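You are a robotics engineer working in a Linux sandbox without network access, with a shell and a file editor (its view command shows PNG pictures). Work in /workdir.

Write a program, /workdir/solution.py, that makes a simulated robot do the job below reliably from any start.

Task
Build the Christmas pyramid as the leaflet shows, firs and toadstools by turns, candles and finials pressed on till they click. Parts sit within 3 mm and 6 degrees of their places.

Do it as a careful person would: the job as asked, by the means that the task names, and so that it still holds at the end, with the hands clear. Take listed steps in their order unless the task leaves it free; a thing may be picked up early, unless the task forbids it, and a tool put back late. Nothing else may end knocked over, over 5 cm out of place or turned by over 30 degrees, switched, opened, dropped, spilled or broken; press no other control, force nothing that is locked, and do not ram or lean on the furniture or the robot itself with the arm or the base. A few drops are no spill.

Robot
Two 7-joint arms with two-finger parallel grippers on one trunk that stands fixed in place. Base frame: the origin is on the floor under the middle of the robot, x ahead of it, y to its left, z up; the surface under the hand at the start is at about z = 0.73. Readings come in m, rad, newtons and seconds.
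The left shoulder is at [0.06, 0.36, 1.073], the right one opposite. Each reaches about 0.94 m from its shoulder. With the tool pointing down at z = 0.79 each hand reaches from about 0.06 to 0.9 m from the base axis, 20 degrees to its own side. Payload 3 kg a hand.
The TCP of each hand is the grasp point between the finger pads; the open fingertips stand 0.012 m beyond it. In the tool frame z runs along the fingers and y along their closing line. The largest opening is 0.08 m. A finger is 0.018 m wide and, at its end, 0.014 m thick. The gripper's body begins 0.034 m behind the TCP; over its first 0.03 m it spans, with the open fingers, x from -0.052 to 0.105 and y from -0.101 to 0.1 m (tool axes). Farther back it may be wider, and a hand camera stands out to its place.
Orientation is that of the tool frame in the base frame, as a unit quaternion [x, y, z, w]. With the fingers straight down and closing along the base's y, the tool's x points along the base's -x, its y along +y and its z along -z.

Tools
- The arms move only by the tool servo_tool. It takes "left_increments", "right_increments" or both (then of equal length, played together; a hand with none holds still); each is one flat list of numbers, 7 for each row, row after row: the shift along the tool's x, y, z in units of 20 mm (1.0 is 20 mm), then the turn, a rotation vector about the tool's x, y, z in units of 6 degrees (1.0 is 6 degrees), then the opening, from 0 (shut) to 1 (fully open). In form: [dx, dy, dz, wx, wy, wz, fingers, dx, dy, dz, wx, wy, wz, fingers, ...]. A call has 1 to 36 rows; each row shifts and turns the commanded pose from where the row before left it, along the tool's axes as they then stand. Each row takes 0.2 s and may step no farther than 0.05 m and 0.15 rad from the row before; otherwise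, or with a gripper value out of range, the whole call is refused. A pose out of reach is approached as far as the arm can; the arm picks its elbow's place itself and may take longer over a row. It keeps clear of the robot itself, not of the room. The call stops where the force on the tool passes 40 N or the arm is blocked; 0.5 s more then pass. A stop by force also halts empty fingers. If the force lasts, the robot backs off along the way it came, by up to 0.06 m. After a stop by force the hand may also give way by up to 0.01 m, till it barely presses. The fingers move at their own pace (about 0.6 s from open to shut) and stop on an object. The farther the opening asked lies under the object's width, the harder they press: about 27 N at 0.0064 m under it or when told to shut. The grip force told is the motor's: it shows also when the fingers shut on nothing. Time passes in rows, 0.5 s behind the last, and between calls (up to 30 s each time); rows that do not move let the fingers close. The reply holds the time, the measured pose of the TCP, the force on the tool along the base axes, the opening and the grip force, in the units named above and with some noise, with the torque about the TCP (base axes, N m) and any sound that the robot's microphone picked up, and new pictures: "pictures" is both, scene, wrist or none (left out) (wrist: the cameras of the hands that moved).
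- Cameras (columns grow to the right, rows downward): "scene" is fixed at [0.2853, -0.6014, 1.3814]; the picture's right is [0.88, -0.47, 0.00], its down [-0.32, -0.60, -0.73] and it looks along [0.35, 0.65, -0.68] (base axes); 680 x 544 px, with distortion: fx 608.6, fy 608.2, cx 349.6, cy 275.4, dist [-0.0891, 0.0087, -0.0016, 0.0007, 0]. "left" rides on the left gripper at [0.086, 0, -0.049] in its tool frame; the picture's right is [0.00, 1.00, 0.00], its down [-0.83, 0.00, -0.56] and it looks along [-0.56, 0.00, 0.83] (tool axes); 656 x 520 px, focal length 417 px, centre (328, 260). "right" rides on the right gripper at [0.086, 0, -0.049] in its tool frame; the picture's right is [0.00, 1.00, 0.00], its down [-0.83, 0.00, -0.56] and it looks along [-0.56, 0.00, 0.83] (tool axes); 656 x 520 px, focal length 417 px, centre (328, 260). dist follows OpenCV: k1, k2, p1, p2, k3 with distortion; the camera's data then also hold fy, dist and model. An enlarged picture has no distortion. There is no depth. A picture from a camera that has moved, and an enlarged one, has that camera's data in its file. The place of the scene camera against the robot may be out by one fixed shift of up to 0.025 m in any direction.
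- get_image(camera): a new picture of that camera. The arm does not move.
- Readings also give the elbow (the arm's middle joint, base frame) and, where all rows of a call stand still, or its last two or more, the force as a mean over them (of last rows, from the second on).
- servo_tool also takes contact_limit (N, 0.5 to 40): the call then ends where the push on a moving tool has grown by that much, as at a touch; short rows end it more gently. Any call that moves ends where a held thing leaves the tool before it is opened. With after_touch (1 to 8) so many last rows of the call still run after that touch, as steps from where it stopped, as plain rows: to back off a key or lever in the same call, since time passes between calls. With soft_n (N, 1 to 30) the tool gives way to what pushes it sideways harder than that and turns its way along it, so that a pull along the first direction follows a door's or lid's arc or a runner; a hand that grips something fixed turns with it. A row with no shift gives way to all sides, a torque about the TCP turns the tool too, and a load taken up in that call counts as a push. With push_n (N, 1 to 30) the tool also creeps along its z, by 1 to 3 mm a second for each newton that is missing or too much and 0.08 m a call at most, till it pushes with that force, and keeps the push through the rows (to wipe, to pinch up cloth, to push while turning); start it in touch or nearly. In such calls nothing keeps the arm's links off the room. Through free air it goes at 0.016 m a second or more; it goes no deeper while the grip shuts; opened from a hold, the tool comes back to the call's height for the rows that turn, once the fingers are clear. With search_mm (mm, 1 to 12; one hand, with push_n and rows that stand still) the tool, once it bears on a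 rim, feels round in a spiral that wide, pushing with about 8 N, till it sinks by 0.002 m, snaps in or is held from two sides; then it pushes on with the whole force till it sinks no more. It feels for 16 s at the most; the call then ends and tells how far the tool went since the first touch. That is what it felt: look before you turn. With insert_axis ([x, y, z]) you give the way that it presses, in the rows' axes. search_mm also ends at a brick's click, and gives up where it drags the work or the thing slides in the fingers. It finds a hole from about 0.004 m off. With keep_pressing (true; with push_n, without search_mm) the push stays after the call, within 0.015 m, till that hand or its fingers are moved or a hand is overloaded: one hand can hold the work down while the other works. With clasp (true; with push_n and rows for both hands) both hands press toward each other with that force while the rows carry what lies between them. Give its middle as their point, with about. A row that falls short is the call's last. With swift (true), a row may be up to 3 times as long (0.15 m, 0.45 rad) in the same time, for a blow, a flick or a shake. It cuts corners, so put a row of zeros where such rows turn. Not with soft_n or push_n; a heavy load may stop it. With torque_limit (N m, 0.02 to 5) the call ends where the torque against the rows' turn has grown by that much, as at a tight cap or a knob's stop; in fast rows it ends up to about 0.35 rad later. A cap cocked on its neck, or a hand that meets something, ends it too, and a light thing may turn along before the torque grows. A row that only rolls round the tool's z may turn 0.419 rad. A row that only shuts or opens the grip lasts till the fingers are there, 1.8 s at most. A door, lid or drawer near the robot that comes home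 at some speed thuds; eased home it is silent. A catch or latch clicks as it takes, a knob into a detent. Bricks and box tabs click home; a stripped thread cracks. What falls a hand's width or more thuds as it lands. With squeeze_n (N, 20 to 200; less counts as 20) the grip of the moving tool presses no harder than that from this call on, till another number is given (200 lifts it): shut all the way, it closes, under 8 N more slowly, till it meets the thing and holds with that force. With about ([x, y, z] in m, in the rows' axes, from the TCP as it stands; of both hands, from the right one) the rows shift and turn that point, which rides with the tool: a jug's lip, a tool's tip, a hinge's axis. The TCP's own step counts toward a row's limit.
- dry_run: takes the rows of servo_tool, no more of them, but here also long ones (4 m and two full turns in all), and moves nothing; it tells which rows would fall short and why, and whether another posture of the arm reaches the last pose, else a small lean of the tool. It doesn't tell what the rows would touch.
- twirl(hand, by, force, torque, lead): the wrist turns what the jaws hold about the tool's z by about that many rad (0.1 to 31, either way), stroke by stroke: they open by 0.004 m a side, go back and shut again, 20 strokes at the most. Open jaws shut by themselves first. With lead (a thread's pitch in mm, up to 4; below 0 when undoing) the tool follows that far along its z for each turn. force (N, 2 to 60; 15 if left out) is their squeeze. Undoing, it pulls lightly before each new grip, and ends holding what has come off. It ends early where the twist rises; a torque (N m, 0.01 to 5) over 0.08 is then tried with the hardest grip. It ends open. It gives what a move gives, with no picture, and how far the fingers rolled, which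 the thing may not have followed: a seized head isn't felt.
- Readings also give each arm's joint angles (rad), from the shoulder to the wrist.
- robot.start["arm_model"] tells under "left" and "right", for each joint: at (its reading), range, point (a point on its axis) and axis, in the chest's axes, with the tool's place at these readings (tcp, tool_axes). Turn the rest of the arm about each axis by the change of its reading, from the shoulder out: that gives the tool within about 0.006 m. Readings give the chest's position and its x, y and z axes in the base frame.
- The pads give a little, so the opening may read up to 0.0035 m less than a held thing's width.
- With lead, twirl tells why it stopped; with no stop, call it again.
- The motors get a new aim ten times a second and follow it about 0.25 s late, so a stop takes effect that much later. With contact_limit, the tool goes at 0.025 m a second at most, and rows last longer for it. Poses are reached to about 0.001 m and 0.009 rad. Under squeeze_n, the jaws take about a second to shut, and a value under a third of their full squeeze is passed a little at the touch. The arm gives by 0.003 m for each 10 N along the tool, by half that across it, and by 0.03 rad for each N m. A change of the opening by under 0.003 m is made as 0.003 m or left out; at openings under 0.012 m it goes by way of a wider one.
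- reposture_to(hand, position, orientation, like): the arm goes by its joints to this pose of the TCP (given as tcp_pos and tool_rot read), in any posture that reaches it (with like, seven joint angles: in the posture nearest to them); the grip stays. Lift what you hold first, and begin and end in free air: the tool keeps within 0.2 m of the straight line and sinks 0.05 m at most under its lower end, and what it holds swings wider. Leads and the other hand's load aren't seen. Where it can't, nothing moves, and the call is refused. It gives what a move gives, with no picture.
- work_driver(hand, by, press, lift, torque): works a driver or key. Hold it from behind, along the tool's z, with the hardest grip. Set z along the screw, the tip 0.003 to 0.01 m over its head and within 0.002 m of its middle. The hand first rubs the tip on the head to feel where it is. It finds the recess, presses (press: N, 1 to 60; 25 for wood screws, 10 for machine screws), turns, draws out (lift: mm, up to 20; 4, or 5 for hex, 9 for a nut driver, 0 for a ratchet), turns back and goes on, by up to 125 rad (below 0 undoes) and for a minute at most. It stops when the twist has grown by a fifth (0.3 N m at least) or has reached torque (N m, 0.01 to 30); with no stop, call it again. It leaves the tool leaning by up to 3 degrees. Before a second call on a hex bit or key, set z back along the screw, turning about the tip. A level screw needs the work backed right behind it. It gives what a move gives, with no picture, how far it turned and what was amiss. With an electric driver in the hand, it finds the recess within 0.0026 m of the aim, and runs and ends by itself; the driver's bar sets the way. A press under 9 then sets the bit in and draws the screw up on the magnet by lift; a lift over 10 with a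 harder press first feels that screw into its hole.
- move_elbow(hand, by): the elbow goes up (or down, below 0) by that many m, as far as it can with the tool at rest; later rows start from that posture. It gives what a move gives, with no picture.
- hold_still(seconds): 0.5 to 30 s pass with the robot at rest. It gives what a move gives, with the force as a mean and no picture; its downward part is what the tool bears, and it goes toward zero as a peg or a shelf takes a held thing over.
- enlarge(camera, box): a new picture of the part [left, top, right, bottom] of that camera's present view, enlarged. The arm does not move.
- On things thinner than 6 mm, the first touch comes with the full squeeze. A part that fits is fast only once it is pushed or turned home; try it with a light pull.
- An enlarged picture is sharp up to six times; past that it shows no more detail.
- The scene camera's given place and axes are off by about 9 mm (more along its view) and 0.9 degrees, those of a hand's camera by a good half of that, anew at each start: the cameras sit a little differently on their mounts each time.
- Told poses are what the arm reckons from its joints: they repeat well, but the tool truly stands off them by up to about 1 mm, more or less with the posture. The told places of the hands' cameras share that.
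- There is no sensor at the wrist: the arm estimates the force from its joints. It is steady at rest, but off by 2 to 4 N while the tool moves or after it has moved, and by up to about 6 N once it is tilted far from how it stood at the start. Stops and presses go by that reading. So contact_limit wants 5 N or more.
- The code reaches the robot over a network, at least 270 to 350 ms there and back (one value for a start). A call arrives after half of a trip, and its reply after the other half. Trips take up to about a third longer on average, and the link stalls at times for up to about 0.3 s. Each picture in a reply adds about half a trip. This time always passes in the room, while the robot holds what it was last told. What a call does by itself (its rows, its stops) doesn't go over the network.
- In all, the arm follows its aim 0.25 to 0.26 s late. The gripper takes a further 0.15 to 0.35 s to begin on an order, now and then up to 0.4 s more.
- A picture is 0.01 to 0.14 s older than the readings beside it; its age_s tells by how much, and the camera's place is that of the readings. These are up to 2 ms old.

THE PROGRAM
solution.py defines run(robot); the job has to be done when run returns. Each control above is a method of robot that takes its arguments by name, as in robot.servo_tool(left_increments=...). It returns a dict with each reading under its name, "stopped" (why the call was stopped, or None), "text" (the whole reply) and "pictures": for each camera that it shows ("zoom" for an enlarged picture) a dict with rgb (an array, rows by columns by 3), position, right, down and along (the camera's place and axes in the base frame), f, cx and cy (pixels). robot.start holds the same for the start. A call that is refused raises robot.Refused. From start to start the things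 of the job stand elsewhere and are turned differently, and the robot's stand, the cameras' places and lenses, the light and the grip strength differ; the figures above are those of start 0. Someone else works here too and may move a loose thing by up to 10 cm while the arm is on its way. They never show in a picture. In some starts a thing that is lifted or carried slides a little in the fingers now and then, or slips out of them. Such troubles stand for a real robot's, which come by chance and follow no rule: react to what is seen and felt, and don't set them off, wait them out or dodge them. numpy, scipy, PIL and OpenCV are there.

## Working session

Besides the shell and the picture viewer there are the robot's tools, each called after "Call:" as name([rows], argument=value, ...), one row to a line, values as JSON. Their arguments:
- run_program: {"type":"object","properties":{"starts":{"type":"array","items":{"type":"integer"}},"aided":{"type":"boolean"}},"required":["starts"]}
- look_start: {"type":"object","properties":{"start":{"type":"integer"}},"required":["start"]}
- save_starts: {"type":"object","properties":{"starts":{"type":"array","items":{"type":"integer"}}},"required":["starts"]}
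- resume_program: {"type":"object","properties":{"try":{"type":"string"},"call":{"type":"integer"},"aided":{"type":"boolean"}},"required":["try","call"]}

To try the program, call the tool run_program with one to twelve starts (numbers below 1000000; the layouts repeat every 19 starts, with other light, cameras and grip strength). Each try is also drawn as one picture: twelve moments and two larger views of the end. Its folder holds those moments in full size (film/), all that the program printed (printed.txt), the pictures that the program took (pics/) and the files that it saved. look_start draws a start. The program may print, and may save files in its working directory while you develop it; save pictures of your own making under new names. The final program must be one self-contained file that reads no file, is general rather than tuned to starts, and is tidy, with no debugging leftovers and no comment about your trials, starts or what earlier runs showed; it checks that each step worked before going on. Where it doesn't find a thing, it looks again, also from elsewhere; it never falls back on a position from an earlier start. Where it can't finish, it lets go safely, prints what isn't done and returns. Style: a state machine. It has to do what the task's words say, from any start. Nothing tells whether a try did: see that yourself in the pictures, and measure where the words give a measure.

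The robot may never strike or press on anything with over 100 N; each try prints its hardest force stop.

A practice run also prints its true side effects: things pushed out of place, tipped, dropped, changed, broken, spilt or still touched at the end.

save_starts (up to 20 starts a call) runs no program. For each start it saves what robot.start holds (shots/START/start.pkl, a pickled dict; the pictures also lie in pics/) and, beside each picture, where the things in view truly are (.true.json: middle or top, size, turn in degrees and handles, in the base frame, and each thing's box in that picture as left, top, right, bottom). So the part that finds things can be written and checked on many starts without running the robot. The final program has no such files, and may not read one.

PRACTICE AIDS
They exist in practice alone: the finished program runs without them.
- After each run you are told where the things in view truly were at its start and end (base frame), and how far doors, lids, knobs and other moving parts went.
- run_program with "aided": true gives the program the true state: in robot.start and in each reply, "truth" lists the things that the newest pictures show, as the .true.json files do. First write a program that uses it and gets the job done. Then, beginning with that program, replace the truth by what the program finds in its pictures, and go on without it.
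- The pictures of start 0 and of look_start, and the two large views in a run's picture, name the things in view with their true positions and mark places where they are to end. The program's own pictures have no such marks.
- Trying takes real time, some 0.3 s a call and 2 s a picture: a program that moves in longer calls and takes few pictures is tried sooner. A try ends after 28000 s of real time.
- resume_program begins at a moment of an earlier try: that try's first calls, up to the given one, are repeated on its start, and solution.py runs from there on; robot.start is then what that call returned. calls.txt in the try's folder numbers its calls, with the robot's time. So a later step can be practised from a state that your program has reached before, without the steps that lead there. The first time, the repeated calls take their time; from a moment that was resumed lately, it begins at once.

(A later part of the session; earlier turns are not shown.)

```bash
cd /workdir; mkdir -p dev view; cat > dev/listing.py <<'E'
import json,pickle
for s in range(19):
    th={}
    for c in ('scene','left','right'):
        for t in json.load(open(f'shots/{s}/pics/000_{c}.true.json'))['things']:
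            th[(t['name'],tuple(t['centre']))]=t
    d=pickle.load(open(f'shots/{s}/start.pkl','rb'))
    print('START',s,d['left_tcp_pos'],d['right_tcp_pos'],d['left_tool_rot'],d['chest position'],d['pictures']['scene']['position'],d['pictures']['left']['f'],d['pictures']['left']['rgb'].shape, d['pictures']['left'].get('dist'))
    for k in sorted(th):
        t=th[k]; print('   ',t['name'],t['centre'],t['size'],t['yaw'],t['tilt'],t['foot_top_z'], {a:b for a,b in t.items() if a not in('name','centre','size','yaw','tilt','foot_top_z','box')} or '')
E
python3 dev/listing.py
```

```text
START 0 [0.4704, 0.2215, 1.0517] [0.4841, -0.2398, 1.0663] [0.0, 1.0, 0.0, 0.0] [0.0001, -0.0001, 1.0728] [ 0.2853 -0.6014  1.3814] 416.9 (520, 656, 3) None
    cross beam [0.535, 0.275, 0.754] [0.172, 0.026, 0.012] -80.0 0 [0.748, 0.76] 
    little fir [0.62, 0.335, 0.768] [0.024, 0.024, 0.056] -90.0 0 [0.74, 0.796] 
    little fir [0.626, 0.451, 0.758] [0.024, 0.024, 0.056] 28.0 0 [0.73, 0.786] 
    pyramid candle [0.591, -0.302, 0.775] [0.014, 0.014, 0.07] -90.0 0 [0.74, 0.81] 
    pyramid candle [0.591, -0.258, 0.775] [0.014, 0.014, 0.07] -90.0 0 [0.74, 0.81] 
    pyramid candle [0.591, -0.214, 0.775] [0.014, 0.014, 0.07] -90.0 0 [0.74, 0.81] 
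    pyramid candle [0.591, -0.17, 0.775] [0.014, 0.014, 0.07] -90.0 0 [0.74, 0.81] 
    pyramid foot [0.605, 0.054, 0.752] [0.192, 0.192, 0.044] 105.0 0 [0.73, 0.774] 
    pyramid turntable [0.72, 0.29, 0.829] [0.108, 0.108, 0.178] -90.0 0 [0.74, 0.918] 
    red finial [0.53, -0.206, 0.749] [0.019, 0.019, 0.023] 11.0 90 [0.74, 0.759] 
    red finial [0.557, -0.348, 0.739] [0.019, 0.019, 0.023] 114.0 104 [0.726, 0.753] 
    toadstool [0.62, 0.235, 0.761] [0.027, 0.027, 0.043] -90.0 0 [0.74, 0.783] 
    toadstool [0.62, 0.285, 0.761] [0.027, 0.027, 0.043] -90.0 0 [0.74, 0.783] 
    turned pillar [0.545, -0.115, 0.814] [0.019, 0.019, 0.147] -90.0 0 [0.741, 0.888] 
    turned pillar [0.61, -0.115, 0.814] [0.019, 0.019, 0.147] -90.0 0 [0.741, 0.888] 
    vane wheel [0.703, -0.225, 0.774] [0.168, 0.168, 0.049] -90.0 0 [0.75, 0.799] 
START 1 [0.5754, 0.2522, 1.0804] [0.4709, -0.2047, 1.0401] [-0.001, 1.0, -0.001, 0.0] [0.0002, -0.0001, 1.0732] [ 0.5125 -0.5729  1.4847] 416.9 (520, 656, 3) None
    cross beam [0.633, 0.25, 0.753] [0.172, 0.026, 0.012] 99.0 7 [0.736, 0.769] 
    little fir [0.72, 0.335, 0.768] [0.024, 0.024, 0.056] -90.0 0 [0.74, 0.796] 
    little fir [0.723, 0.491, 0.74] [0.024, 0.024, 0.056] 146.0 100 [0.72, 0.76] 
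    pyramid candle [0.691, -0.302, 0.775] [0.014, 0.014, 0.07] -90.0 0 [0.74, 0.81] 
    pyramid candle [0.691, -0.258, 0.775] [0.014, 0.014, 0.07] -90.0 0 [0.74, 0.81] 
    pyramid candle [0.691, -0.214, 0.775] [0.014, 0.014, 0.07] -90.0 0 [0.74, 0.81] 
    pyramid candle [0.691, -0.17, 0.775] [0.014, 0.014, 0.07] -90.0 0 [0.74, 0.81] 
    pyramid foot [0.807, 0.058, 0.752] [0.192, 0.192, 0.044] 95.0 0 [0.73, 0.774] 
    pyramid turntable [0.866, 0.306, 0.829] [0.108, 0.108, 0.178] 149.0 0 [0.74, 0.918] 
    red finial [0.624, -0.23, 0.749] [0.019, 0.019, 0.023] -175.0 90 [0.74, 0.759] 
    red finial [0.655, -0.347, 0.739] [0.019, 0.019, 0.023] 172.0 104 [0.726, 0.753] 
    toadstool [0.72, 0.285, 0.761] [0.027, 0.027, 0.043] -90.0 0 [0.74, 0.783] 
    toadstool [0.864, 0.197, 0.761] [0.027, 0.027, 0.043] -137.0 0 [0.74, 0.783] 
    turned pillar [0.645, -0.115, 0.814] [0.019, 0.019, 0.147] -90.0 0 [0.741, 0.888] 
    turned pillar [0.71, -0.115, 0.814] [0.019, 0.019, 0.147] -90.0 0 [0.741, 0.888] 
    vane wheel [0.803, -0.225, 0.774] [0.168, 0.168, 0.049] -90.0 0 [0.75, 0.799] 
START 2 [0.547, 0.1885, 1.0313] [0.5633, -0.3231, 1.0815] [0.0, 1.0, 0.0, 0.0] [0.0001, 0.0002, 1.0729] [ 0.4651 -0.082   1.7693] 416.9 (520, 656, 3) None
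    cross beam [0.605, 0.26, 0.754] [0.172, 0.026, 0.012] -90.0 0 [0.748, 0.76] 
    little fir [0.67, 0.285, 0.768] [0.024, 0.024, 0.056] -90.0 0 [0.74, 0.796] 
    little fir [0.705, 0.442, 0.739] [0.024, 0.024, 0.056] -2.0 99 [0.718, 0.76] 
    pyramid candle [0.664, -0.227, 0.775] [0.014, 0.014, 0.07] -89.0 0 [0.74, 0.81] 
    pyramid candle [0.665, -0.315, 0.775] [0.014, 0.014, 0.07] -89.0 0 [0.74, 0.81] 
    pyramid candle [0.665, -0.271, 0.775] [0.014, 0.014, 0.07] -89.0 0 [0.74, 0.81] 
    pyramid candle [0.666, -0.359, 0.775] [0.014, 0.014, 0.07] -89.0 0 [0.74, 0.81] 
    pyramid foot [0.778, 0.012, 0.752] [0.192, 0.192, 0.044] -15.0 0 [0.73, 0.774] 
    pyramid turntable [0.793, 0.246, 0.829] [0.108, 0.108, 0.178] -1.0 0 [0.74, 0.918] 
    red finial [0.61, -0.371, 0.749] [0.019, 0.019, 0.023] -45.0 90 [0.74, 0.759] 
    red finial [0.615, -0.25, 0.751] [0.019, 0.019, 0.023] -89.0 0 [0.74, 0.763] 
    toadstool [0.629, 0.124, 0.743] [0.027, 0.027, 0.043] -2.0 82 [0.724, 0.762] 
    toadstool [0.67, 0.235, 0.761] [0.027, 0.027, 0.043] -90.0 0 [0.74, 0.783] 
    turned pillar [0.617, -0.173, 0.814] [0.019, 0.019, 0.147] -89.0 0 [0.741, 0.888] 
    turned pillar [0.682, -0.172, 0.814] [0.019, 0.019, 0.147] -89.0 0 [0.741, 0.888] 
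    vane wheel [0.777, -0.281, 0.774] [0.168, 0.168, 0.049] -89.0 0 [0.75, 0.799] 
START 3 [0.5359, 0.2944, 1.0477] [0.6173, -0.1671, 1.0063] [0.0, 1.0, 0.0, 0.0] [-0.0001, 0.0001, 1.073] [ 0.2829 -0.6217  1.8465] 416.9 (520, 656, 3) None
    cross beam [0.58, 0.259, 0.746] [0.172, 0.026, 0.012] -65.0 0 [0.74, 0.752] 
    little fir [0.659, 0.386, 0.768] [0.024, 0.024, 0.056] -88.0 0 [0.74, 0.796] 
    little fir [0.73, 0.529, 0.739] [0.024, 0.024, 0.056] 5.0 99 [0.721, 0.758] 
    pyramid candle [0.64, -0.248, 0.775] [0.014, 0.014, 0.07] -91.0 0 [0.74, 0.81] 
    pyramid candle [0.641, -0.204, 0.775] [0.014, 0.014, 0.07] -91.0 0 [0.74, 0.81] 
    pyramid candle [0.641, -0.16, 0.775] [0.014, 0.014, 0.07] -91.0 0 [0.74, 0.81] 
    pyramid candle [0.642, -0.116, 0.775] [0.014, 0.014, 0.07] -91.0 0 [0.74, 0.81] 
    pyramid foot [0.751, 0.093, 0.752] [0.192, 0.192, 0.044] -97.0 0 [0.73, 0.774] 
    pyramid turntable [0.76, 0.345, 0.829] [0.108, 0.108, 0.178] -88.0 0 [0.74, 0.918] 
    red finial [0.583, -0.32, 0.739] [0.019, 0.019, 0.023] 174.0 104 [0.726, 0.753] 
    red finial [0.601, -0.168, 0.749] [0.019, 0.019, 0.023] -126.0 90 [0.74, 0.759] 
    toadstool [0.661, 0.336, 0.761] [0.027, 0.027, 0.043] -88.0 0 [0.74, 0.783] 
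    toadstool [0.78, 0.259, 0.761] [0.027, 0.027, 0.043] 57.0 0 [0.74, 0.783] 
    turned pillar [0.597, -0.061, 0.814] [0.019, 0.019, 0.147] -91.0 0 [0.741, 0.888] 
    turned pillar [0.662, -0.062, 0.814] [0.019, 0.019, 0.147] -91.0 0 [0.741, 0.888] 
    vane wheel [0.753, -0.173, 0.774] [0.168, 0.168, 0.049] -91.0 0 [0.75, 0.799] 
START 4 [0.5325, 0.2603, 0.9865] [0.6564, -0.1485, 0.9803] [0.0, 1.0, 0.0, 0.0] [0.0001, 0.0001, 1.073] [0.4773 0.7107 1.5479] 416.9 (520, 656, 3) None
    cross beam [0.695, 0.401, 0.754] [0.172, 0.026, 0.012] -90.0 0 [0.748, 0.76] 
    little fir [0.749, 0.448, 0.768] [0.024, 0.024, 0.056] 144.0 0 [0.74, 0.796] 
    little fir [0.83, 0.56, 0.758] [0.024, 0.024, 0.056] -6.0 0 [0.73, 0.786] 
    pyramid candle [0.741, -0.202, 0.775] [0.014, 0.014, 0.07] -90.0 0 [0.74, 0.81] 
    pyramid candle [0.741, -0.158, 0.775] [0.014, 0.014, 0.07] -90.0 0 [0.74, 0.81] 
    pyramid candle [0.741, -0.114, 0.775] [0.014, 0.014, 0.07] -90.0 0 [0.74, 0.81] 
    pyramid candle [0.741, -0.07, 0.775] [0.014, 0.014, 0.07] -90.0 0 [0.74, 0.81] 
    pyramid foot [0.8, 0.151, 0.752] [0.192, 0.192, 0.044] 13.0 0 [0.73, 0.774] 
    pyramid turntable [0.867, 0.369, 0.829] [0.108, 0.108, 0.178] -166.0 0 [0.74, 0.918] 
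    red finial [0.694, -0.198, 0.749] [0.019, 0.019, 0.023] 99.0 90 [0.74, 0.759] 
    red finial [0.703, -0.111, 0.749] [0.019, 0.019, 0.023] 33.0 90 [0.74, 0.759] 
    toadstool [0.739, 0.395, 0.761] [0.027, 0.027, 0.043] 71.0 0 [0.74, 0.783] 
    toadstool [0.76, 0.327, 0.761] [0.027, 0.027, 0.043] -90.0 0 [0.74, 0.783] 
    turned pillar [0.695, -0.015, 0.814] [0.019, 0.019, 0.147] -90.0 0 [0.741, 0.888] 
    turned pillar [0.76, -0.015, 0.814] [0.019, 0.019, 0.147] -90.0 0 [0.741, 0.888] 
    vane wheel [0.853, -0.125, 0.774] [0.168, 0.168, 0.049] -90.0 0 [0.75, 0.799] 
START 5 [0.6147, 0.3223, 1.0112] [0.5952, -0.1482, 1.028] [0.0, 1.0, 0.0, 0.0] [0.0001, 0.0002, 1.073] [0.3238 1.0955 1.5423] 416.9 (520, 656, 3) None
    cross beam [0.692, 0.362, 0.754] [0.172, 0.026, 0.012] -89.0 0 [0.748, 0.76] 
    little fir [0.72, 0.526, 0.758] [0.024, 0.024, 0.056] 111.0 0 [0.73, 0.786] 
    little fir [0.834, 0.478, 0.768] [0.024, 0.024, 0.056] 2.0 0 [0.74, 0.796] 
    pyramid candle [0.691, -0.252, 0.775] [0.014, 0.014, 0.07] -90.0 0 [0.74, 0.81] 
    pyramid candle [0.691, -0.208, 0.775] [0.014, 0.014, 0.07] -90.0 0 [0.74, 0.81] 
    pyramid candle [0.691, -0.164, 0.775] [0.014, 0.014, 0.07] -90.0 0 [0.74, 0.81] 
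    pyramid candle [0.691, -0.12, 0.775] [0.014, 0.014, 0.07] -90.0 0 [0.74, 0.81] 
    pyramid foot [0.755, 0.106, 0.752] [0.192, 0.192, 0.044] 12.0 0 [0.73, 0.774] 
    pyramid turntable [0.858, 0.345, 0.829] [0.108, 0.108, 0.178] -89.0 0 [0.74, 0.918] 
    red finial [0.572, -0.072, 0.739] [0.019, 0.019, 0.023] -75.0 86 [0.725, 0.753] 
    red finial [0.648, -0.301, 0.739] [0.019, 0.019, 0.023] -109.0 89 [0.726, 0.753] 
    toadstool [0.75, 0.365, 0.761] [0.027, 0.027, 0.043] 70.0 0 [0.74, 0.783] 
    toadstool [0.759, 0.288, 0.761] [0.027, 0.027, 0.043] -89.0 0 [0.74, 0.783] 
    turned pillar [0.645, -0.065, 0.814] [0.019, 0.019, 0.147] -90.0 0 [0.741, 0.888] 
    turned pillar [0.71, -0.065, 0.814] [0.019, 0.019, 0.147] -90.0 0 [0.741, 0.888] 
    vane wheel [0.803, -0.175, 0.774] [0.168, 0.168, 0.049] -90.0 0 [0.75, 0.799] 
START 6 [0.4727, 0.2772, 1.0808] [0.4173, -0.5802, 0.9898] [-0.001, 1.0, -0.001, 0.0] [-0.0001, 0.0001, 1.0729] [ 0.344  -0.5253  1.7777] 416.9 (520, 656, 3) None
    cross beam [0.672, 0.462, 0.754] [0.172, 0.026, 0.012] -91.0 0 [0.748, 0.76] 
    little fir [0.706, 0.609, 0.758] [0.024, 0.024, 0.056] 11.0 0 [0.73, 0.786] 
    little fir [0.737, 0.486, 0.768] [0.024, 0.024, 0.056] -91.0 0 [0.74, 0.796] 
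    pyramid candle [0.691, -0.152, 0.775] [0.014, 0.014, 0.07] -90.0 0 [0.74, 0.81] 
    pyramid candle [0.691, -0.108, 0.775] [0.014, 0.014, 0.07] -90.0 0 [0.74, 0.81] 
    pyramid candle [0.691, -0.064, 0.775] [0.014, 0.014, 0.07] -90.0 0 [0.74, 0.81] 
    pyramid candle [0.691, -0.02, 0.775] [0.014, 0.014, 0.07] -90.0 0 [0.74, 0.81] 
    pyramid foot [0.759, 0.187, 0.752] [0.192, 0.192, 0.044] -87.0 0 [0.73, 0.774] 
    pyramid turntable [0.824, 0.396, 0.829] [0.108, 0.108, 0.178] 84.0 0 [0.74, 0.918] 
    red finial [0.628, -0.007, 0.749] [0.019, 0.019, 0.023] -39.0 90 [0.74, 0.759] 
    red finial [0.641, -0.19, 0.739] [0.019, 0.019, 0.023] 96.0 90 [0.728, 0.75] 
    toadstool [0.736, 0.386, 0.761] [0.027, 0.027, 0.043] -91.0 0 [0.74, 0.783] 
    toadstool [0.737, 0.436, 0.761] [0.027, 0.027, 0.043] -91.0 0 [0.74, 0.783] 
    turned pillar [0.645, 0.035, 0.814] [0.019, 0.019, 0.147] -90.0 0 [0.741, 0.888] 
    turned pillar [0.71, 0.035, 0.814] [0.019, 0.019, 0.147] -90.0 0 [0.741, 0.888] 
    vane wheel [0.803, -0.075, 0.774] [0.168, 0.168, 0.049] -90.0 0 [0.75, 0.799] 
START 7 [0.5658, 0.1892, 1.0586] [0.6192, -0.2733, 1.0194] [0.002, 1.0, 0.001, 0.0] [-0.0001, -0.0, 1.0729] [0.3245 0.6185 1.4509] 416.9 (520, 656, 3) None
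    cross beam [0.572, 0.197, 0.746] [0.172, 0.026, 0.012] 82.0 7 [0.73, 0.763] 
    little fir [0.67, 0.335, 0.768] [0.024, 0.024, 0.056] -90.0 0 [0.74, 0.796] 
    little fir [0.708, 0.435, 0.758] [0.024, 0.024, 0.056] 130.0 0 [0.73, 0.786] 
    pyramid candle [0.649, -0.172, 0.775] [0.014, 0.014, 0.07] -87.0 0 [0.74, 0.81] 
    pyramid candle [0.651, -0.216, 0.775] [0.014, 0.014, 0.07] -87.0 0 [0.74, 0.81] 
    pyramid candle [0.653, -0.26, 0.775] [0.014, 0.014, 0.07] -87.0 0 [0.74, 0.81] 
    pyramid candle [0.655, -0.304, 0.775] [0.014, 0.014, 0.07] -87.0 0 [0.74, 0.81] 
    pyramid foot [0.753, 0.056, 0.752] [0.192, 0.192, 0.044] -86.0 0 [0.73, 0.774] 
    pyramid turntable [0.808, 0.313, 0.829] [0.108, 0.108, 0.178] 78.0 0 [0.74, 0.918] 
    red finial [0.534, -0.236, 0.739] [0.019, 0.019, 0.023] -40.0 89 [0.726, 0.753] 
    red finial [0.61, -0.355, 0.739] [0.019, 0.019, 0.023] -119.0 89 [0.726, 0.753] 
    toadstool [0.69, 0.23, 0.761] [0.027, 0.027, 0.043] -61.0 0 [0.74, 0.783] 
    toadstool [0.832, 0.173, 0.743] [0.027, 0.027, 0.043] -132.0 88 [0.727, 0.76] 
    turned pillar [0.6, -0.119, 0.814] [0.019, 0.019, 0.147] -87.0 0 [0.741, 0.888] 
    turned pillar [0.665, -0.116, 0.814] [0.019, 0.019, 0.147] -87.0 0 [0.741, 0.888] 
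    vane wheel [0.763, -0.221, 0.774] [0.168, 0.168, 0.049] -87.0 0 [0.75, 0.799] 
START 8 [0.5747, 0.2718, 1.0613] [0.4982, -0.1481, 1.0686] [0.001, 1.0, -0.001, 0.0] [-0.0, 0.0, 1.0731] [0.1756 0.722  1.3522] 416.9 (520, 656, 3) None
    cross beam [0.655, 0.41, 0.754] [0.172, 0.026, 0.012] -90.0 0 [0.748, 0.76] 
    little fir [0.655, 0.551, 0.758] [0.024, 0.024, 0.056] -164.0 0 [0.73, 0.786] 
    little fir [0.72, 0.435, 0.768] [0.024, 0.024, 0.056] -90.0 0 [0.74, 0.796] 
    pyramid candle [0.691, -0.202, 0.775] [0.014, 0.014, 0.07] -90.0 0 [0.74, 0.81] 
    pyramid candle [0.691, -0.158, 0.775] [0.014, 0.014, 0.07] -90.0 0 [0.74, 0.81] 
    pyramid candle [0.691, -0.114, 0.775] [0.014, 0.014, 0.07] -90.0 0 [0.74, 0.81] 
    pyramid candle [0.691, -0.07, 0.775] [0.014, 0.014, 0.07] -90.0 0 [0.74, 0.81] 
    pyramid foot [0.797, 0.141, 0.752] [0.192, 0.192, 0.044] -96.0 0 [0.73, 0.774] 
    pyramid turntable [0.843, 0.341, 0.829] [0.108, 0.108, 0.178] -56.0 0 [0.74, 0.918] 
    red finial [0.627, -0.102, 0.749] [0.019, 0.019, 0.023] 175.0 90 [0.74, 0.759] 
    red finial [0.642, -0.18, 0.751] [0.019, 0.019, 0.023] -90.0 0 [0.74, 0.763] 
    toadstool [0.684, 0.27, 0.743] [0.027, 0.027, 0.043] -175.0 82 [0.724, 0.762] 
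    toadstool [0.72, 0.385, 0.761] [0.027, 0.027, 0.043] -90.0 0 [0.74, 0.783] 
    turned pillar [0.645, -0.015, 0.814] [0.019, 0.019, 0.147] -90.0 0 [0.741, 0.888] 
    turned pillar [0.71, -0.015, 0.814] [0.019, 0.019, 0.147] -90.0 0 [0.741, 0.888] 
    vane wheel [0.803, -0.125, 0.774] [0.168, 0.168, 0.049] -90.0 0 [0.75, 0.799] 
START 9 [0.4855, 0.304, 0.9976] [0.6705, -0.1588, 1.0536] [0.0, 1.0, 0.0, 0.0] [-0.0001, -0.0001, 1.073] [ 0.5509 -0.6711  1.3578] 416.9 (520, 656, 3) None
    cross beam [0.605, 0.36, 0.754] [0.172, 0.026, 0.012] -90.0 0 [0.748, 0.76] 
    little fir [0.648, 0.501, 0.758] [0.024, 0.024, 0.056] -122.0 0 [0.73, 0.786] 
    little fir [0.67, 0.385, 0.768] [0.024, 0.024, 0.056] -90.0 0 [0.74, 0.796] 
    pyramid candle [0.643, -0.113, 0.775] [0.014, 0.014, 0.07] -87.0 0 [0.74, 0.81] 
    pyramid candle [0.646, -0.157, 0.775] [0.014, 0.014, 0.07] -87.0 0 [0.74, 0.81] 
    pyramid candle [0.649, -0.2, 0.775] [0.014, 0.014, 0.07] -87.0 0 [0.74, 0.81] 
    pyramid candle [0.651, -0.244, 0.775] [0.014, 0.014, 0.07] -87.0 0 [0.74, 0.81] 
    pyramid foot [0.717, 0.103, 0.752] [0.192, 0.192, 0.044] -88.0 0 [0.73, 0.774] 
    pyramid turntable [0.767, 0.374, 0.829] [0.108, 0.108, 0.178] -90.0 0 [0.74, 0.918] 
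    red finial [0.58, -0.335, 0.739] [0.019, 0.019, 0.023] -120.0 104 [0.726, 0.753] 
    red finial [0.599, -0.16, 0.749] [0.019, 0.019, 0.023] 119.0 90 [0.74, 0.759] 
    toadstool [0.619, 0.197, 0.743] [0.027, 0.027, 0.043] 11.0 82 [0.721, 0.764] 
    toadstool [0.67, 0.335, 0.761] [0.027, 0.027, 0.043] -90.0 0 [0.74, 0.783] 
    turned pillar [0.594, -0.06, 0.814] [0.019, 0.019, 0.147] -87.0 0 [0.741, 0.888] 
    turned pillar [0.659, -0.057, 0.814] [0.019, 0.019, 0.147] -87.0 0 [0.741, 0.888] 
    vane wheel [0.759, -0.161, 0.774] [0.168, 0.168, 0.049] -87.0 0 [0.75, 0.799] 
START 10 [0.5238, 0.3617, 1.0756] [0.5023, -0.1472, 1.0603] [0.0, 1.0, -0.001, -0.001] [0.0, -0.0001, 1.0727] [ 0.4978 -0.3988  1.5063] 416.9 (520, 656, 3) None
    cross beam [0.653, 0.363, 0.754] [0.172, 0.026, 0.012] -96.0 0 [0.748, 0.76] 
    little fir [0.671, 0.486, 0.768] [0.024, 0.024, 0.056] -126.0 0 [0.74, 0.796] 
    little fir [0.72, 0.435, 0.768] [0.024, 0.024, 0.056] -90.0 0 [0.74, 0.796] 
    pyramid candle [0.69, -0.193, 0.775] [0.014, 0.014, 0.07] -90.0 0 [0.74, 0.81] 
    pyramid candle [0.69, -0.149, 0.775] [0.014, 0.014, 0.07] -90.0 0 [0.74, 0.81] 
    pyramid candle [0.69, -0.105, 0.775] [0.014, 0.014, 0.07] -90.0 0 [0.74, 0.81] 
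    pyramid candle [0.691, -0.061, 0.775] [0.014, 0.014, 0.07] -90.0 0 [0.74, 0.81] 
    pyramid foot [0.767, 0.141, 0.752] [0.192, 0.192, 0.044] -91.0 0 [0.73, 0.774] 
    pyramid turntable [0.868, 0.396, 0.829] [0.108, 0.108, 0.178] 50.0 0 [0.74, 0.918] 
    red finial [0.622, -0.201, 0.749] [0.019, 0.019, 0.023] -75.0 90 [0.74, 0.759] 
    red finial [0.63, -0.057, 0.749] [0.019, 0.019, 0.023] -149.0 90 [0.74, 0.759] 
    toadstool [0.71, 0.377, 0.761] [0.027, 0.027, 0.043] 125.0 0 [0.74, 0.783] 
    toadstool [0.832, 0.273, 0.743] [0.027, 0.027, 0.043] 177.0 82 [0.721, 0.764] 
    turned pillar [0.645, -0.006, 0.814] [0.019, 0.019, 0.147] -90.0 0 [0.741, 0.888] 
    turned pillar [0.71, -0.007, 0.814] [0.019, 0.019, 0.147] -90.0 0 [0.741, 0.888] 
    vane wheel [0.802, -0.117, 0.774] [0.168, 0.168, 0.049] -90.0 0 [0.75, 0.799] 
START 11 [0.4792, 0.2704, 1.0548] [0.5507, -0.1418, 1.0793] [-0.001, 1.0, 0.0, 0.0] [0.0, -0.0, 1.073] [0.5229 0.7979 1.4301] 416.9 (520, 656, 3) None
    cross beam [0.648, 0.414, 0.754] [0.172, 0.026, 0.012] -90.0 0 [0.748, 0.76] 
    little fir [0.696, 0.487, 0.768] [0.024, 0.024, 0.056] -72.0 0 [0.74, 0.796] 
    little fir [0.762, 0.527, 0.768] [0.024, 0.024, 0.056] -46.0 0 [0.74, 0.796] 
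    pyramid candle [0.725, -0.197, 0.775] [0.014, 0.014, 0.07] -90.0 0 [0.74, 0.81] 
    pyramid candle [0.725, -0.153, 0.775] [0.014, 0.014, 0.07] -90.0 0 [0.74, 0.81] 
    pyramid candle [0.725, -0.109, 0.775] [0.014, 0.014, 0.07] -90.0 0 [0.74, 0.81] 
    pyramid candle [0.725, -0.065, 0.775] [0.014, 0.014, 0.07] -90.0 0 [0.74, 0.81] 
    pyramid foot [0.787, 0.154, 0.752] [0.192, 0.192, 0.044] -93.0 0 [0.73, 0.774] 
    pyramid turntable [0.843, 0.362, 0.829] [0.108, 0.108, 0.178] -28.0 0 [0.74, 0.918] 
    red finial [0.626, -0.241, 0.739] [0.019, 0.019, 0.023] -173.0 90 [0.728, 0.75] 
    red finial [0.679, -0.1, 0.749] [0.019, 0.019, 0.023] 126.0 90 [0.74, 0.759] 
    toadstool [0.64, 0.276, 0.743] [0.027, 0.027, 0.043] -8.0 82 [0.721, 0.764] 
    toadstool [0.713, 0.389, 0.761] [0.027, 0.027, 0.043] -90.0 0 [0.74, 0.783] 
    turned pillar [0.679, -0.01, 0.814] [0.019, 0.019, 0.147] -90.0 0 [0.741, 0.888] 
    turned pillar [0.744, -0.01, 0.814] [0.019, 0.019, 0.147] -90.0 0 [0.741, 0.888] 
    vane wheel [0.837, -0.121, 0.774] [0.168, 0.168, 0.049] -90.0 0 [0.75, 0.799] 
START 12 [0.5511, 0.252, 1.0275] [0.4922, -0.2024, 1.0274] [0.001, 1.0, 0.0, 0.001] [-0.0002, 0.0, 1.0731] [ 0.483  -0.6622  1.8685] 416.9 (520, 656, 3) None
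    cross beam [0.608, 0.375, 0.754] [0.172, 0.026, 0.012] 93.0 0 [0.748, 0.76] 
    little fir [0.67, 0.385, 0.768] [0.024, 0.024, 0.056] -90.0 0 [0.74, 0.796] 
    little fir [0.746, 0.499, 0.758] [0.024, 0.024, 0.056] 177.0 0 [0.73, 0.786] 
    pyramid candle [0.632, -0.245, 0.775] [0.014, 0.014, 0.07] -92.0 0 [0.74, 0.81] 
    pyramid candle [0.634, -0.201, 0.775] [0.014, 0.014, 0.07] -92.0 0 [0.74, 0.81] 
    pyramid candle [0.635, -0.157, 0.775] [0.014, 0.014, 0.07] -92.0 0 [0.74, 0.81] 
    pyramid candle [0.636, -0.113, 0.775] [0.014, 0.014, 0.07] -92.0 0 [0.74, 0.81] 
    pyramid foot [0.723, 0.121, 0.752] [0.192, 0.192, 0.044] -87.0 0 [0.73, 0.774] 
    pyramid turntable [0.82, 0.405, 0.829] [0.108, 0.108, 0.178] 95.0 0 [0.74, 0.918] 
    red finial [0.578, -0.322, 0.739] [0.019, 0.019, 0.023] -40.0 104 [0.726, 0.753] 
    red finial [0.597, -0.106, 0.749] [0.019, 0.019, 0.023] -88.0 90 [0.74, 0.759] 
    toadstool [0.72, 0.293, 0.761] [0.027, 0.027, 0.043] -176.0 0 [0.74, 0.783] 
    toadstool [0.789, 0.254, 0.761] [0.027, 0.027, 0.043] 157.0 0 [0.74, 0.783] 
    turned pillar [0.591, -0.056, 0.814] [0.019, 0.019, 0.147] -92.0 0 [0.741, 0.888] 
    turned pillar [0.656, -0.058, 0.814] [0.019, 0.019, 0.147] -92.0 0 [0.741, 0.888] 
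    vane wheel [0.746, -0.171, 0.774] [0.168, 0.168, 0.049] -92.0 0 [0.75, 0.799] 
START 13 [0.5563, 0.1921, 1.0284] [0.4827, -0.2523, 1.0641] [0.0, 1.0, 0.001, -0.002] [-0.0001, -0.0, 1.0731] [0.2343 0.748  1.3621] 416.9 (520, 656, 3) None
    cross beam [0.545, 0.2, 0.742] [0.172, 0.026, 0.012] -65.0 35 [0.73, 0.755] 
    little fir [0.646, 0.358, 0.768] [0.024, 0.024, 0.056] -148.0 0 [0.74, 0.796] 
    little fir [0.658, 0.482, 0.739] [0.024, 0.024, 0.056] 141.0 99 [0.721, 0.758] 
    pyramid candle [0.654, -0.302, 0.775] [0.014, 0.014, 0.07] -94.0 0 [0.74, 0.81] 
    pyramid candle [0.657, -0.258, 0.775] [0.014, 0.014, 0.07] -94.0 0 [0.74, 0.81] 
    pyramid candle [0.66, -0.214, 0.775] [0.014, 0.014, 0.07] -94.0 0 [0.74, 0.81] 
    pyramid candle [0.664, -0.17, 0.775] [0.014, 0.014, 0.07] -94.0 0 [0.74, 0.81] 
    pyramid foot [0.737, 0.055, 0.752] [0.192, 0.192, 0.044] -91.0 0 [0.73, 0.774] 
    pyramid turntable [0.796, 0.239, 0.829] [0.108, 0.108, 0.178] 76.0 0 [0.74, 0.918] 
    red finial [0.608, -0.321, 0.749] [0.019, 0.019, 0.023] -29.0 90 [0.74, 0.759] 
    red finial [0.634, -0.166, 0.749] [0.019, 0.019, 0.023] 12.0 90 [0.74, 0.759] 
    toadstool [0.653, 0.286, 0.761] [0.027, 0.027, 0.043] -92.0 0 [0.74, 0.783] 
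    toadstool [0.703, 0.252, 0.761] [0.027, 0.027, 0.043] -69.0 0 [0.74, 0.783] 
    turned pillar [0.622, -0.112, 0.814] [0.019, 0.019, 0.147] -94.0 0 [0.741, 0.888] 
    turned pillar [0.687, -0.117, 0.814] [0.019, 0.019, 0.147] -94.0 0 [0.741, 0.888] 
    vane wheel [0.771, -0.234, 0.774] [0.168, 0.168, 0.049] -94.0 0 [0.75, 0.799] 
START 14 [0.4577, 0.2967, 1.0321] [0.5269, -0.1104, 1.071] [0.001, 1.0, 0.0, 0.0] [0.0001, 0.0001, 1.073] [ 0.5081 -0.4127  1.6001] 416.9 (520, 656, 3) None
    cross beam [0.605, 0.41, 0.754] [0.172, 0.026, 0.012] -90.0 0 [0.748, 0.76] 
    little fir [0.674, 0.495, 0.768] [0.024, 0.024, 0.056] 136.0 0 [0.74, 0.796] 
    little fir [0.743, 0.593, 0.739] [0.024, 0.024, 0.056] -14.0 99 [0.718, 0.76] 
    pyramid candle [0.643, -0.206, 0.775] [0.014, 0.014, 0.07] -92.0 0 [0.74, 0.81] 
    pyramid candle [0.644, -0.162, 0.775] [0.014, 0.014, 0.07] -92.0 0 [0.74, 0.81] 
    pyramid candle [0.645, -0.118, 0.775] [0.014, 0.014, 0.07] -92.0 0 [0.74, 0.81] 
    pyramid candle [0.647, -0.074, 0.775] [0.014, 0.014, 0.07] -92.0 0 [0.74, 0.81] 
    pyramid foot [0.74, 0.155, 0.752] [0.192, 0.192, 0.044] -90.0 0 [0.73, 0.774] 
    pyramid turntable [0.792, 0.342, 0.829] [0.108, 0.108, 0.178] -45.0 0 [0.74, 0.918] 
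    red finial [0.584, -0.102, 0.749] [0.019, 0.019, 0.023] 138.0 90 [0.74, 0.759] 
    red finial [0.594, -0.285, 0.739] [0.019, 0.019, 0.023] -132.0 104 [0.726, 0.753] 
    toadstool [0.652, 0.299, 0.761] [0.027, 0.027, 0.043] -149.0 0 [0.74, 0.783] 
    toadstool [0.67, 0.385, 0.761] [0.027, 0.027, 0.043] -90.0 0 [0.74, 0.783] 
    turned pillar [0.602, -0.017, 0.814] [0.019, 0.019, 0.147] -92.0 0 [0.741, 0.888] 
    turned pillar [0.667, -0.019, 0.814] [0.019, 0.019, 0.147] -92.0 0 [0.741, 0.888] 
    vane wheel [0.757, -0.132, 0.774] [0.168, 0.168, 0.049] -92.0 0 [0.75, 0.799] 
START 15 [0.4626, 0.2382, 1.0489] [0.5976, -0.2427, 1.0385] [0.001, 1.0, 0.0, 0.0] [0.0, -0.0, 1.0728] [0.4622 0.7404 1.3747] 416.9 (520, 656, 3) None
    cross beam [0.803, 0.388, 0.746] [0.172, 0.026, 0.012] 177.0 0 [0.74, 0.752] 
    little fir [0.653, 0.397, 0.768] [0.024, 0.024, 0.056] -129.0 0 [0.74, 0.796] 
    little fir [0.661, 0.339, 0.768] [0.024, 0.024, 0.056] -91.0 0 [0.74, 0.796] 
    pyramid candle [0.648, -0.163, 0.775] [0.014, 0.014, 0.07] -89.0 0 [0.74, 0.81] 
    pyramid candle [0.649, -0.207, 0.775] [0.014, 0.014, 0.07] -89.0 0 [0.74, 0.81] 
    pyramid candle [0.651, -0.251, 0.775] [0.014, 0.014, 0.07] -89.0 0 [0.74, 0.81] 
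    pyramid candle [0.652, -0.295, 0.775] [0.014, 0.014, 0.07] -89.0 0 [0.74, 0.81] 
    pyramid foot [0.753, 0.07, 0.752] [0.192, 0.192, 0.044] -6.0 0 [0.73, 0.774] 
    pyramid turntable [0.793, 0.28, 0.829] [0.108, 0.108, 0.178] -56.0 0 [0.74, 0.918] 
    red finial [0.538, -0.199, 0.739] [0.019, 0.019, 0.023] 117.0 90 [0.728, 0.75] 
    red finial [0.581, -0.299, 0.749] [0.019, 0.019, 0.023] 123.0 90 [0.74, 0.759] 
    toadstool [0.597, 0.178, 0.743] [0.027, 0.027, 0.043] -13.0 82 [0.721, 0.764] 
    toadstool [0.627, 0.255, 0.761] [0.027, 0.027, 0.043] -86.0 0 [0.74, 0.783] 
    turned pillar [0.601, -0.109, 0.814] [0.019, 0.019, 0.147] -89.0 0 [0.741, 0.888] 
    turned pillar [0.666, -0.107, 0.814] [0.019, 0.019, 0.147] -89.0 0 [0.741, 0.888] 
    vane wheel [0.762, -0.215, 0.774] [0.168, 0.168, 0.049] -89.0 0 [0.75, 0.799] 
START 16 [0.5967, 0.2414, 1.0568] [0.6137, -0.2215, 1.0042] [0.003, 1.0, 0.003, 0.001] [-0.0001, -0.0, 1.073] [-0.1057  1.1164  1.8416] 416.9 (520, 656, 3) None
    cross beam [0.667, 0.268, 0.754] [0.172, 0.026, 0.012] -90.0 0 [0.748, 0.76] 
    little fir [0.685, 0.398, 0.768] [0.024, 0.024, 0.056] 30.0 0 [0.74, 0.796] 
    little fir [0.784, 0.459, 0.758] [0.024, 0.024, 0.056] 109.0 0 [0.73, 0.786] 
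    pyramid candle [0.691, -0.307, 0.775] [0.014, 0.014, 0.07] -93.0 0 [0.74, 0.81] 
    pyramid candle [0.693, -0.263, 0.775] [0.014, 0.014, 0.07] -93.0 0 [0.74, 0.81] 
    pyramid candle [0.695, -0.219, 0.775] [0.014, 0.014, 0.07] -93.0 0 [0.74, 0.81] 
    pyramid candle [0.697, -0.175, 0.775] [0.014, 0.014, 0.07] -93.0 0 [0.74, 0.81] 
    pyramid foot [0.811, 0.041, 0.752] [0.192, 0.192, 0.044] -95.0 0 [0.73, 0.774] 
    pyramid turntable [0.843, 0.312, 0.829] [0.108, 0.108, 0.178] 61.0 0 [0.74, 0.918] 
    red finial [0.6, -0.169, 0.739] [0.019, 0.019, 0.023] 116.0 90 [0.729, 0.75] 
    red finial [0.633, -0.297, 0.749] [0.019, 0.019, 0.023] -91.0 90 [0.74, 0.759] 
    toadstool [0.716, 0.274, 0.761] [0.027, 0.027, 0.043] -86.0 0 [0.74, 0.783] 
    toadstool [0.763, 0.196, 0.761] [0.027, 0.027, 0.043] 162.0 0 [0.74, 0.783] 
    turned pillar [0.654, -0.118, 0.814] [0.019, 0.019, 0.147] -93.0 0 [0.741, 0.888] 
    turned pillar [0.719, -0.121, 0.814] [0.019, 0.019, 0.147] -93.0 0 [0.741, 0.888] 
    vane wheel [0.807, -0.235, 0.774] [0.168, 0.168, 0.049] -93.0 0 [0.75, 0.799] 
START 17 [0.5055, 0.1319, 1.0193] [0.5574, -0.3202, 1.0392] [0.0, 1.0, 0.0, 0.0] [-0.0001, -0.0, 1.0731] [0.4753 0.2211 1.765 ] 416.9 (520, 656, 3) None
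    cross beam [0.59, 0.263, 0.754] [0.172, 0.026, 0.012] -90.0 0 [0.748, 0.76] 
    little fir [0.638, 0.299, 0.768] [0.024, 0.024, 0.056] 59.0 0 [0.74, 0.796] 
    little fir [0.738, 0.424, 0.739] [0.024, 0.024, 0.056] 14.0 99 [0.718, 0.76] 
    pyramid candle [0.678, -0.221, 0.775] [0.014, 0.014, 0.07] -87.0 0 [0.74, 0.81] 
    pyramid candle [0.681, -0.265, 0.775] [0.014, 0.014, 0.07] -87.0 0 [0.74, 0.81] 
    pyramid candle [0.683, -0.309, 0.775] [0.014, 0.014, 0.07] -87.0 0 [0.74, 0.81] 
    pyramid candle [0.686, -0.353, 0.775] [0.014, 0.014, 0.07] -87.0 0 [0.74, 0.81] 
    pyramid foot [0.752, -0.004, 0.752] [0.192, 0.192, 0.044] -86.0 0 [0.73, 0.774] 
    pyramid turntable [0.775, 0.251, 0.829] [0.108, 0.108, 0.178] -25.0 0 [0.74, 0.918] 
    red finial [0.596, -0.427, 0.739] [0.019, 0.019, 0.023] -126.0 90 [0.728, 0.75] 
    red finial [0.63, -0.291, 0.749] [0.019, 0.019, 0.023] 108.0 90 [0.74, 0.759] 
    toadstool [0.655, 0.237, 0.761] [0.027, 0.027, 0.043] -90.0 0 [0.74, 0.783] 
    toadstool [0.732, 0.126, 0.743] [0.027, 0.027, 0.043] 3.0 85 [0.722, 0.764] 
    turned pillar [0.629, -0.169, 0.814] [0.019, 0.019, 0.147] -87.0 0 [0.741, 0.888] 
    turned pillar [0.694, -0.165, 0.814] [0.019, 0.019, 0.147] -87.0 0 [0.741, 0.888] 
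    vane wheel [0.793, -0.269, 0.774] [0.168, 0.168, 0.049] -87.0 0 [0.75, 0.799] 
START 18 [0.5418, 0.2765, 1.0479] [0.6185, -0.2423, 1.0174] [0.0, 1.0, 0.001, -0.001] [0.0001, -0.0002, 1.0729] [0.2826 0.8624 1.2699] 416.9 (520, 656, 3) None
    cross beam [0.543, 0.302, 0.753] [0.172, 0.026, 0.012] 71.0 7 [0.737, 0.769] 
    little fir [0.62, 0.385, 0.768] [0.024, 0.024, 0.056] -90.0 0 [0.74, 0.796] 
    little fir [0.694, 0.52, 0.739] [0.024, 0.024, 0.056] -175.0 99 [0.721, 0.758] 
    pyramid candle [0.591, -0.252, 0.775] [0.014, 0.014, 0.07] -90.0 0 [0.74, 0.81] 
    pyramid candle [0.591, -0.208, 0.775] [0.014, 0.014, 0.07] -90.0 0 [0.74, 0.81] 
    pyramid candle [0.591, -0.164, 0.775] [0.014, 0.014, 0.07] -90.0 0 [0.74, 0.81] 
    pyramid candle [0.591, -0.12, 0.775] [0.014, 0.014, 0.07] -90.0 0 [0.74, 0.81] 
    pyramid foot [0.713, 0.109, 0.752] [0.192, 0.192, 0.044] 172.0 0 [0.73, 0.774] 
    pyramid turntable [0.755, 0.355, 0.829] [0.108, 0.108, 0.178] -145.0 0 [0.74, 0.918] 
    red finial [0.53, -0.12, 0.749] [0.019, 0.019, 0.023] 178.0 90 [0.74, 0.759] 
    red finial [0.563, -0.306, 0.739] [0.019, 0.019, 0.023] 155.0 104 [0.726, 0.753] 
    toadstool [0.62, 0.285, 0.761] [0.027, 0.027, 0.043] -90.0 0 [0.74, 0.783] 
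    toadstool [0.62, 0.335, 0.761] [0.027, 0.027, 0.043] -90.0 0 [0.74, 0.783] 
    turned pillar [0.545, -0.065, 0.814] [0.019, 0.019, 0.147] -90.0 0 [0.741, 0.888] 
    turned pillar [0.61, -0.065, 0.814] [0.019, 0.019, 0.147] -90.0 0 [0.741, 0.888] 
    vane wheel [0.703, -0.175, 0.774] [0.168, 0.168, 0.049] -90.0 0 [0.75, 0.799] 
```

```bash
cd /workdir; cat > dev/mont.py <<'E'
import pickle,numpy as np,cv2,sys
def mont(ss,name):
    rows=[]
    for s in ss:
        d=pickle.load(open(f'shots/{s}/start.pkl','rb'))
        ims=[cv2.resize(d['pictures'][c]['rgb'][:,:,::-1],(656,520)) for c in('scene','right','left')]
        r=np.hstack(ims); cv2.putText(r,str(s),(10,30),0,1,(0,255,255),2); rows.append(r)
    cv2.imwrite(name,np.vstack(rows))
for i in range(0,19,3): mont(range(i,min(i+3,19)),f'view/m{i}.png')
E
python3 dev/mont.py
```

```text
(no output)
```

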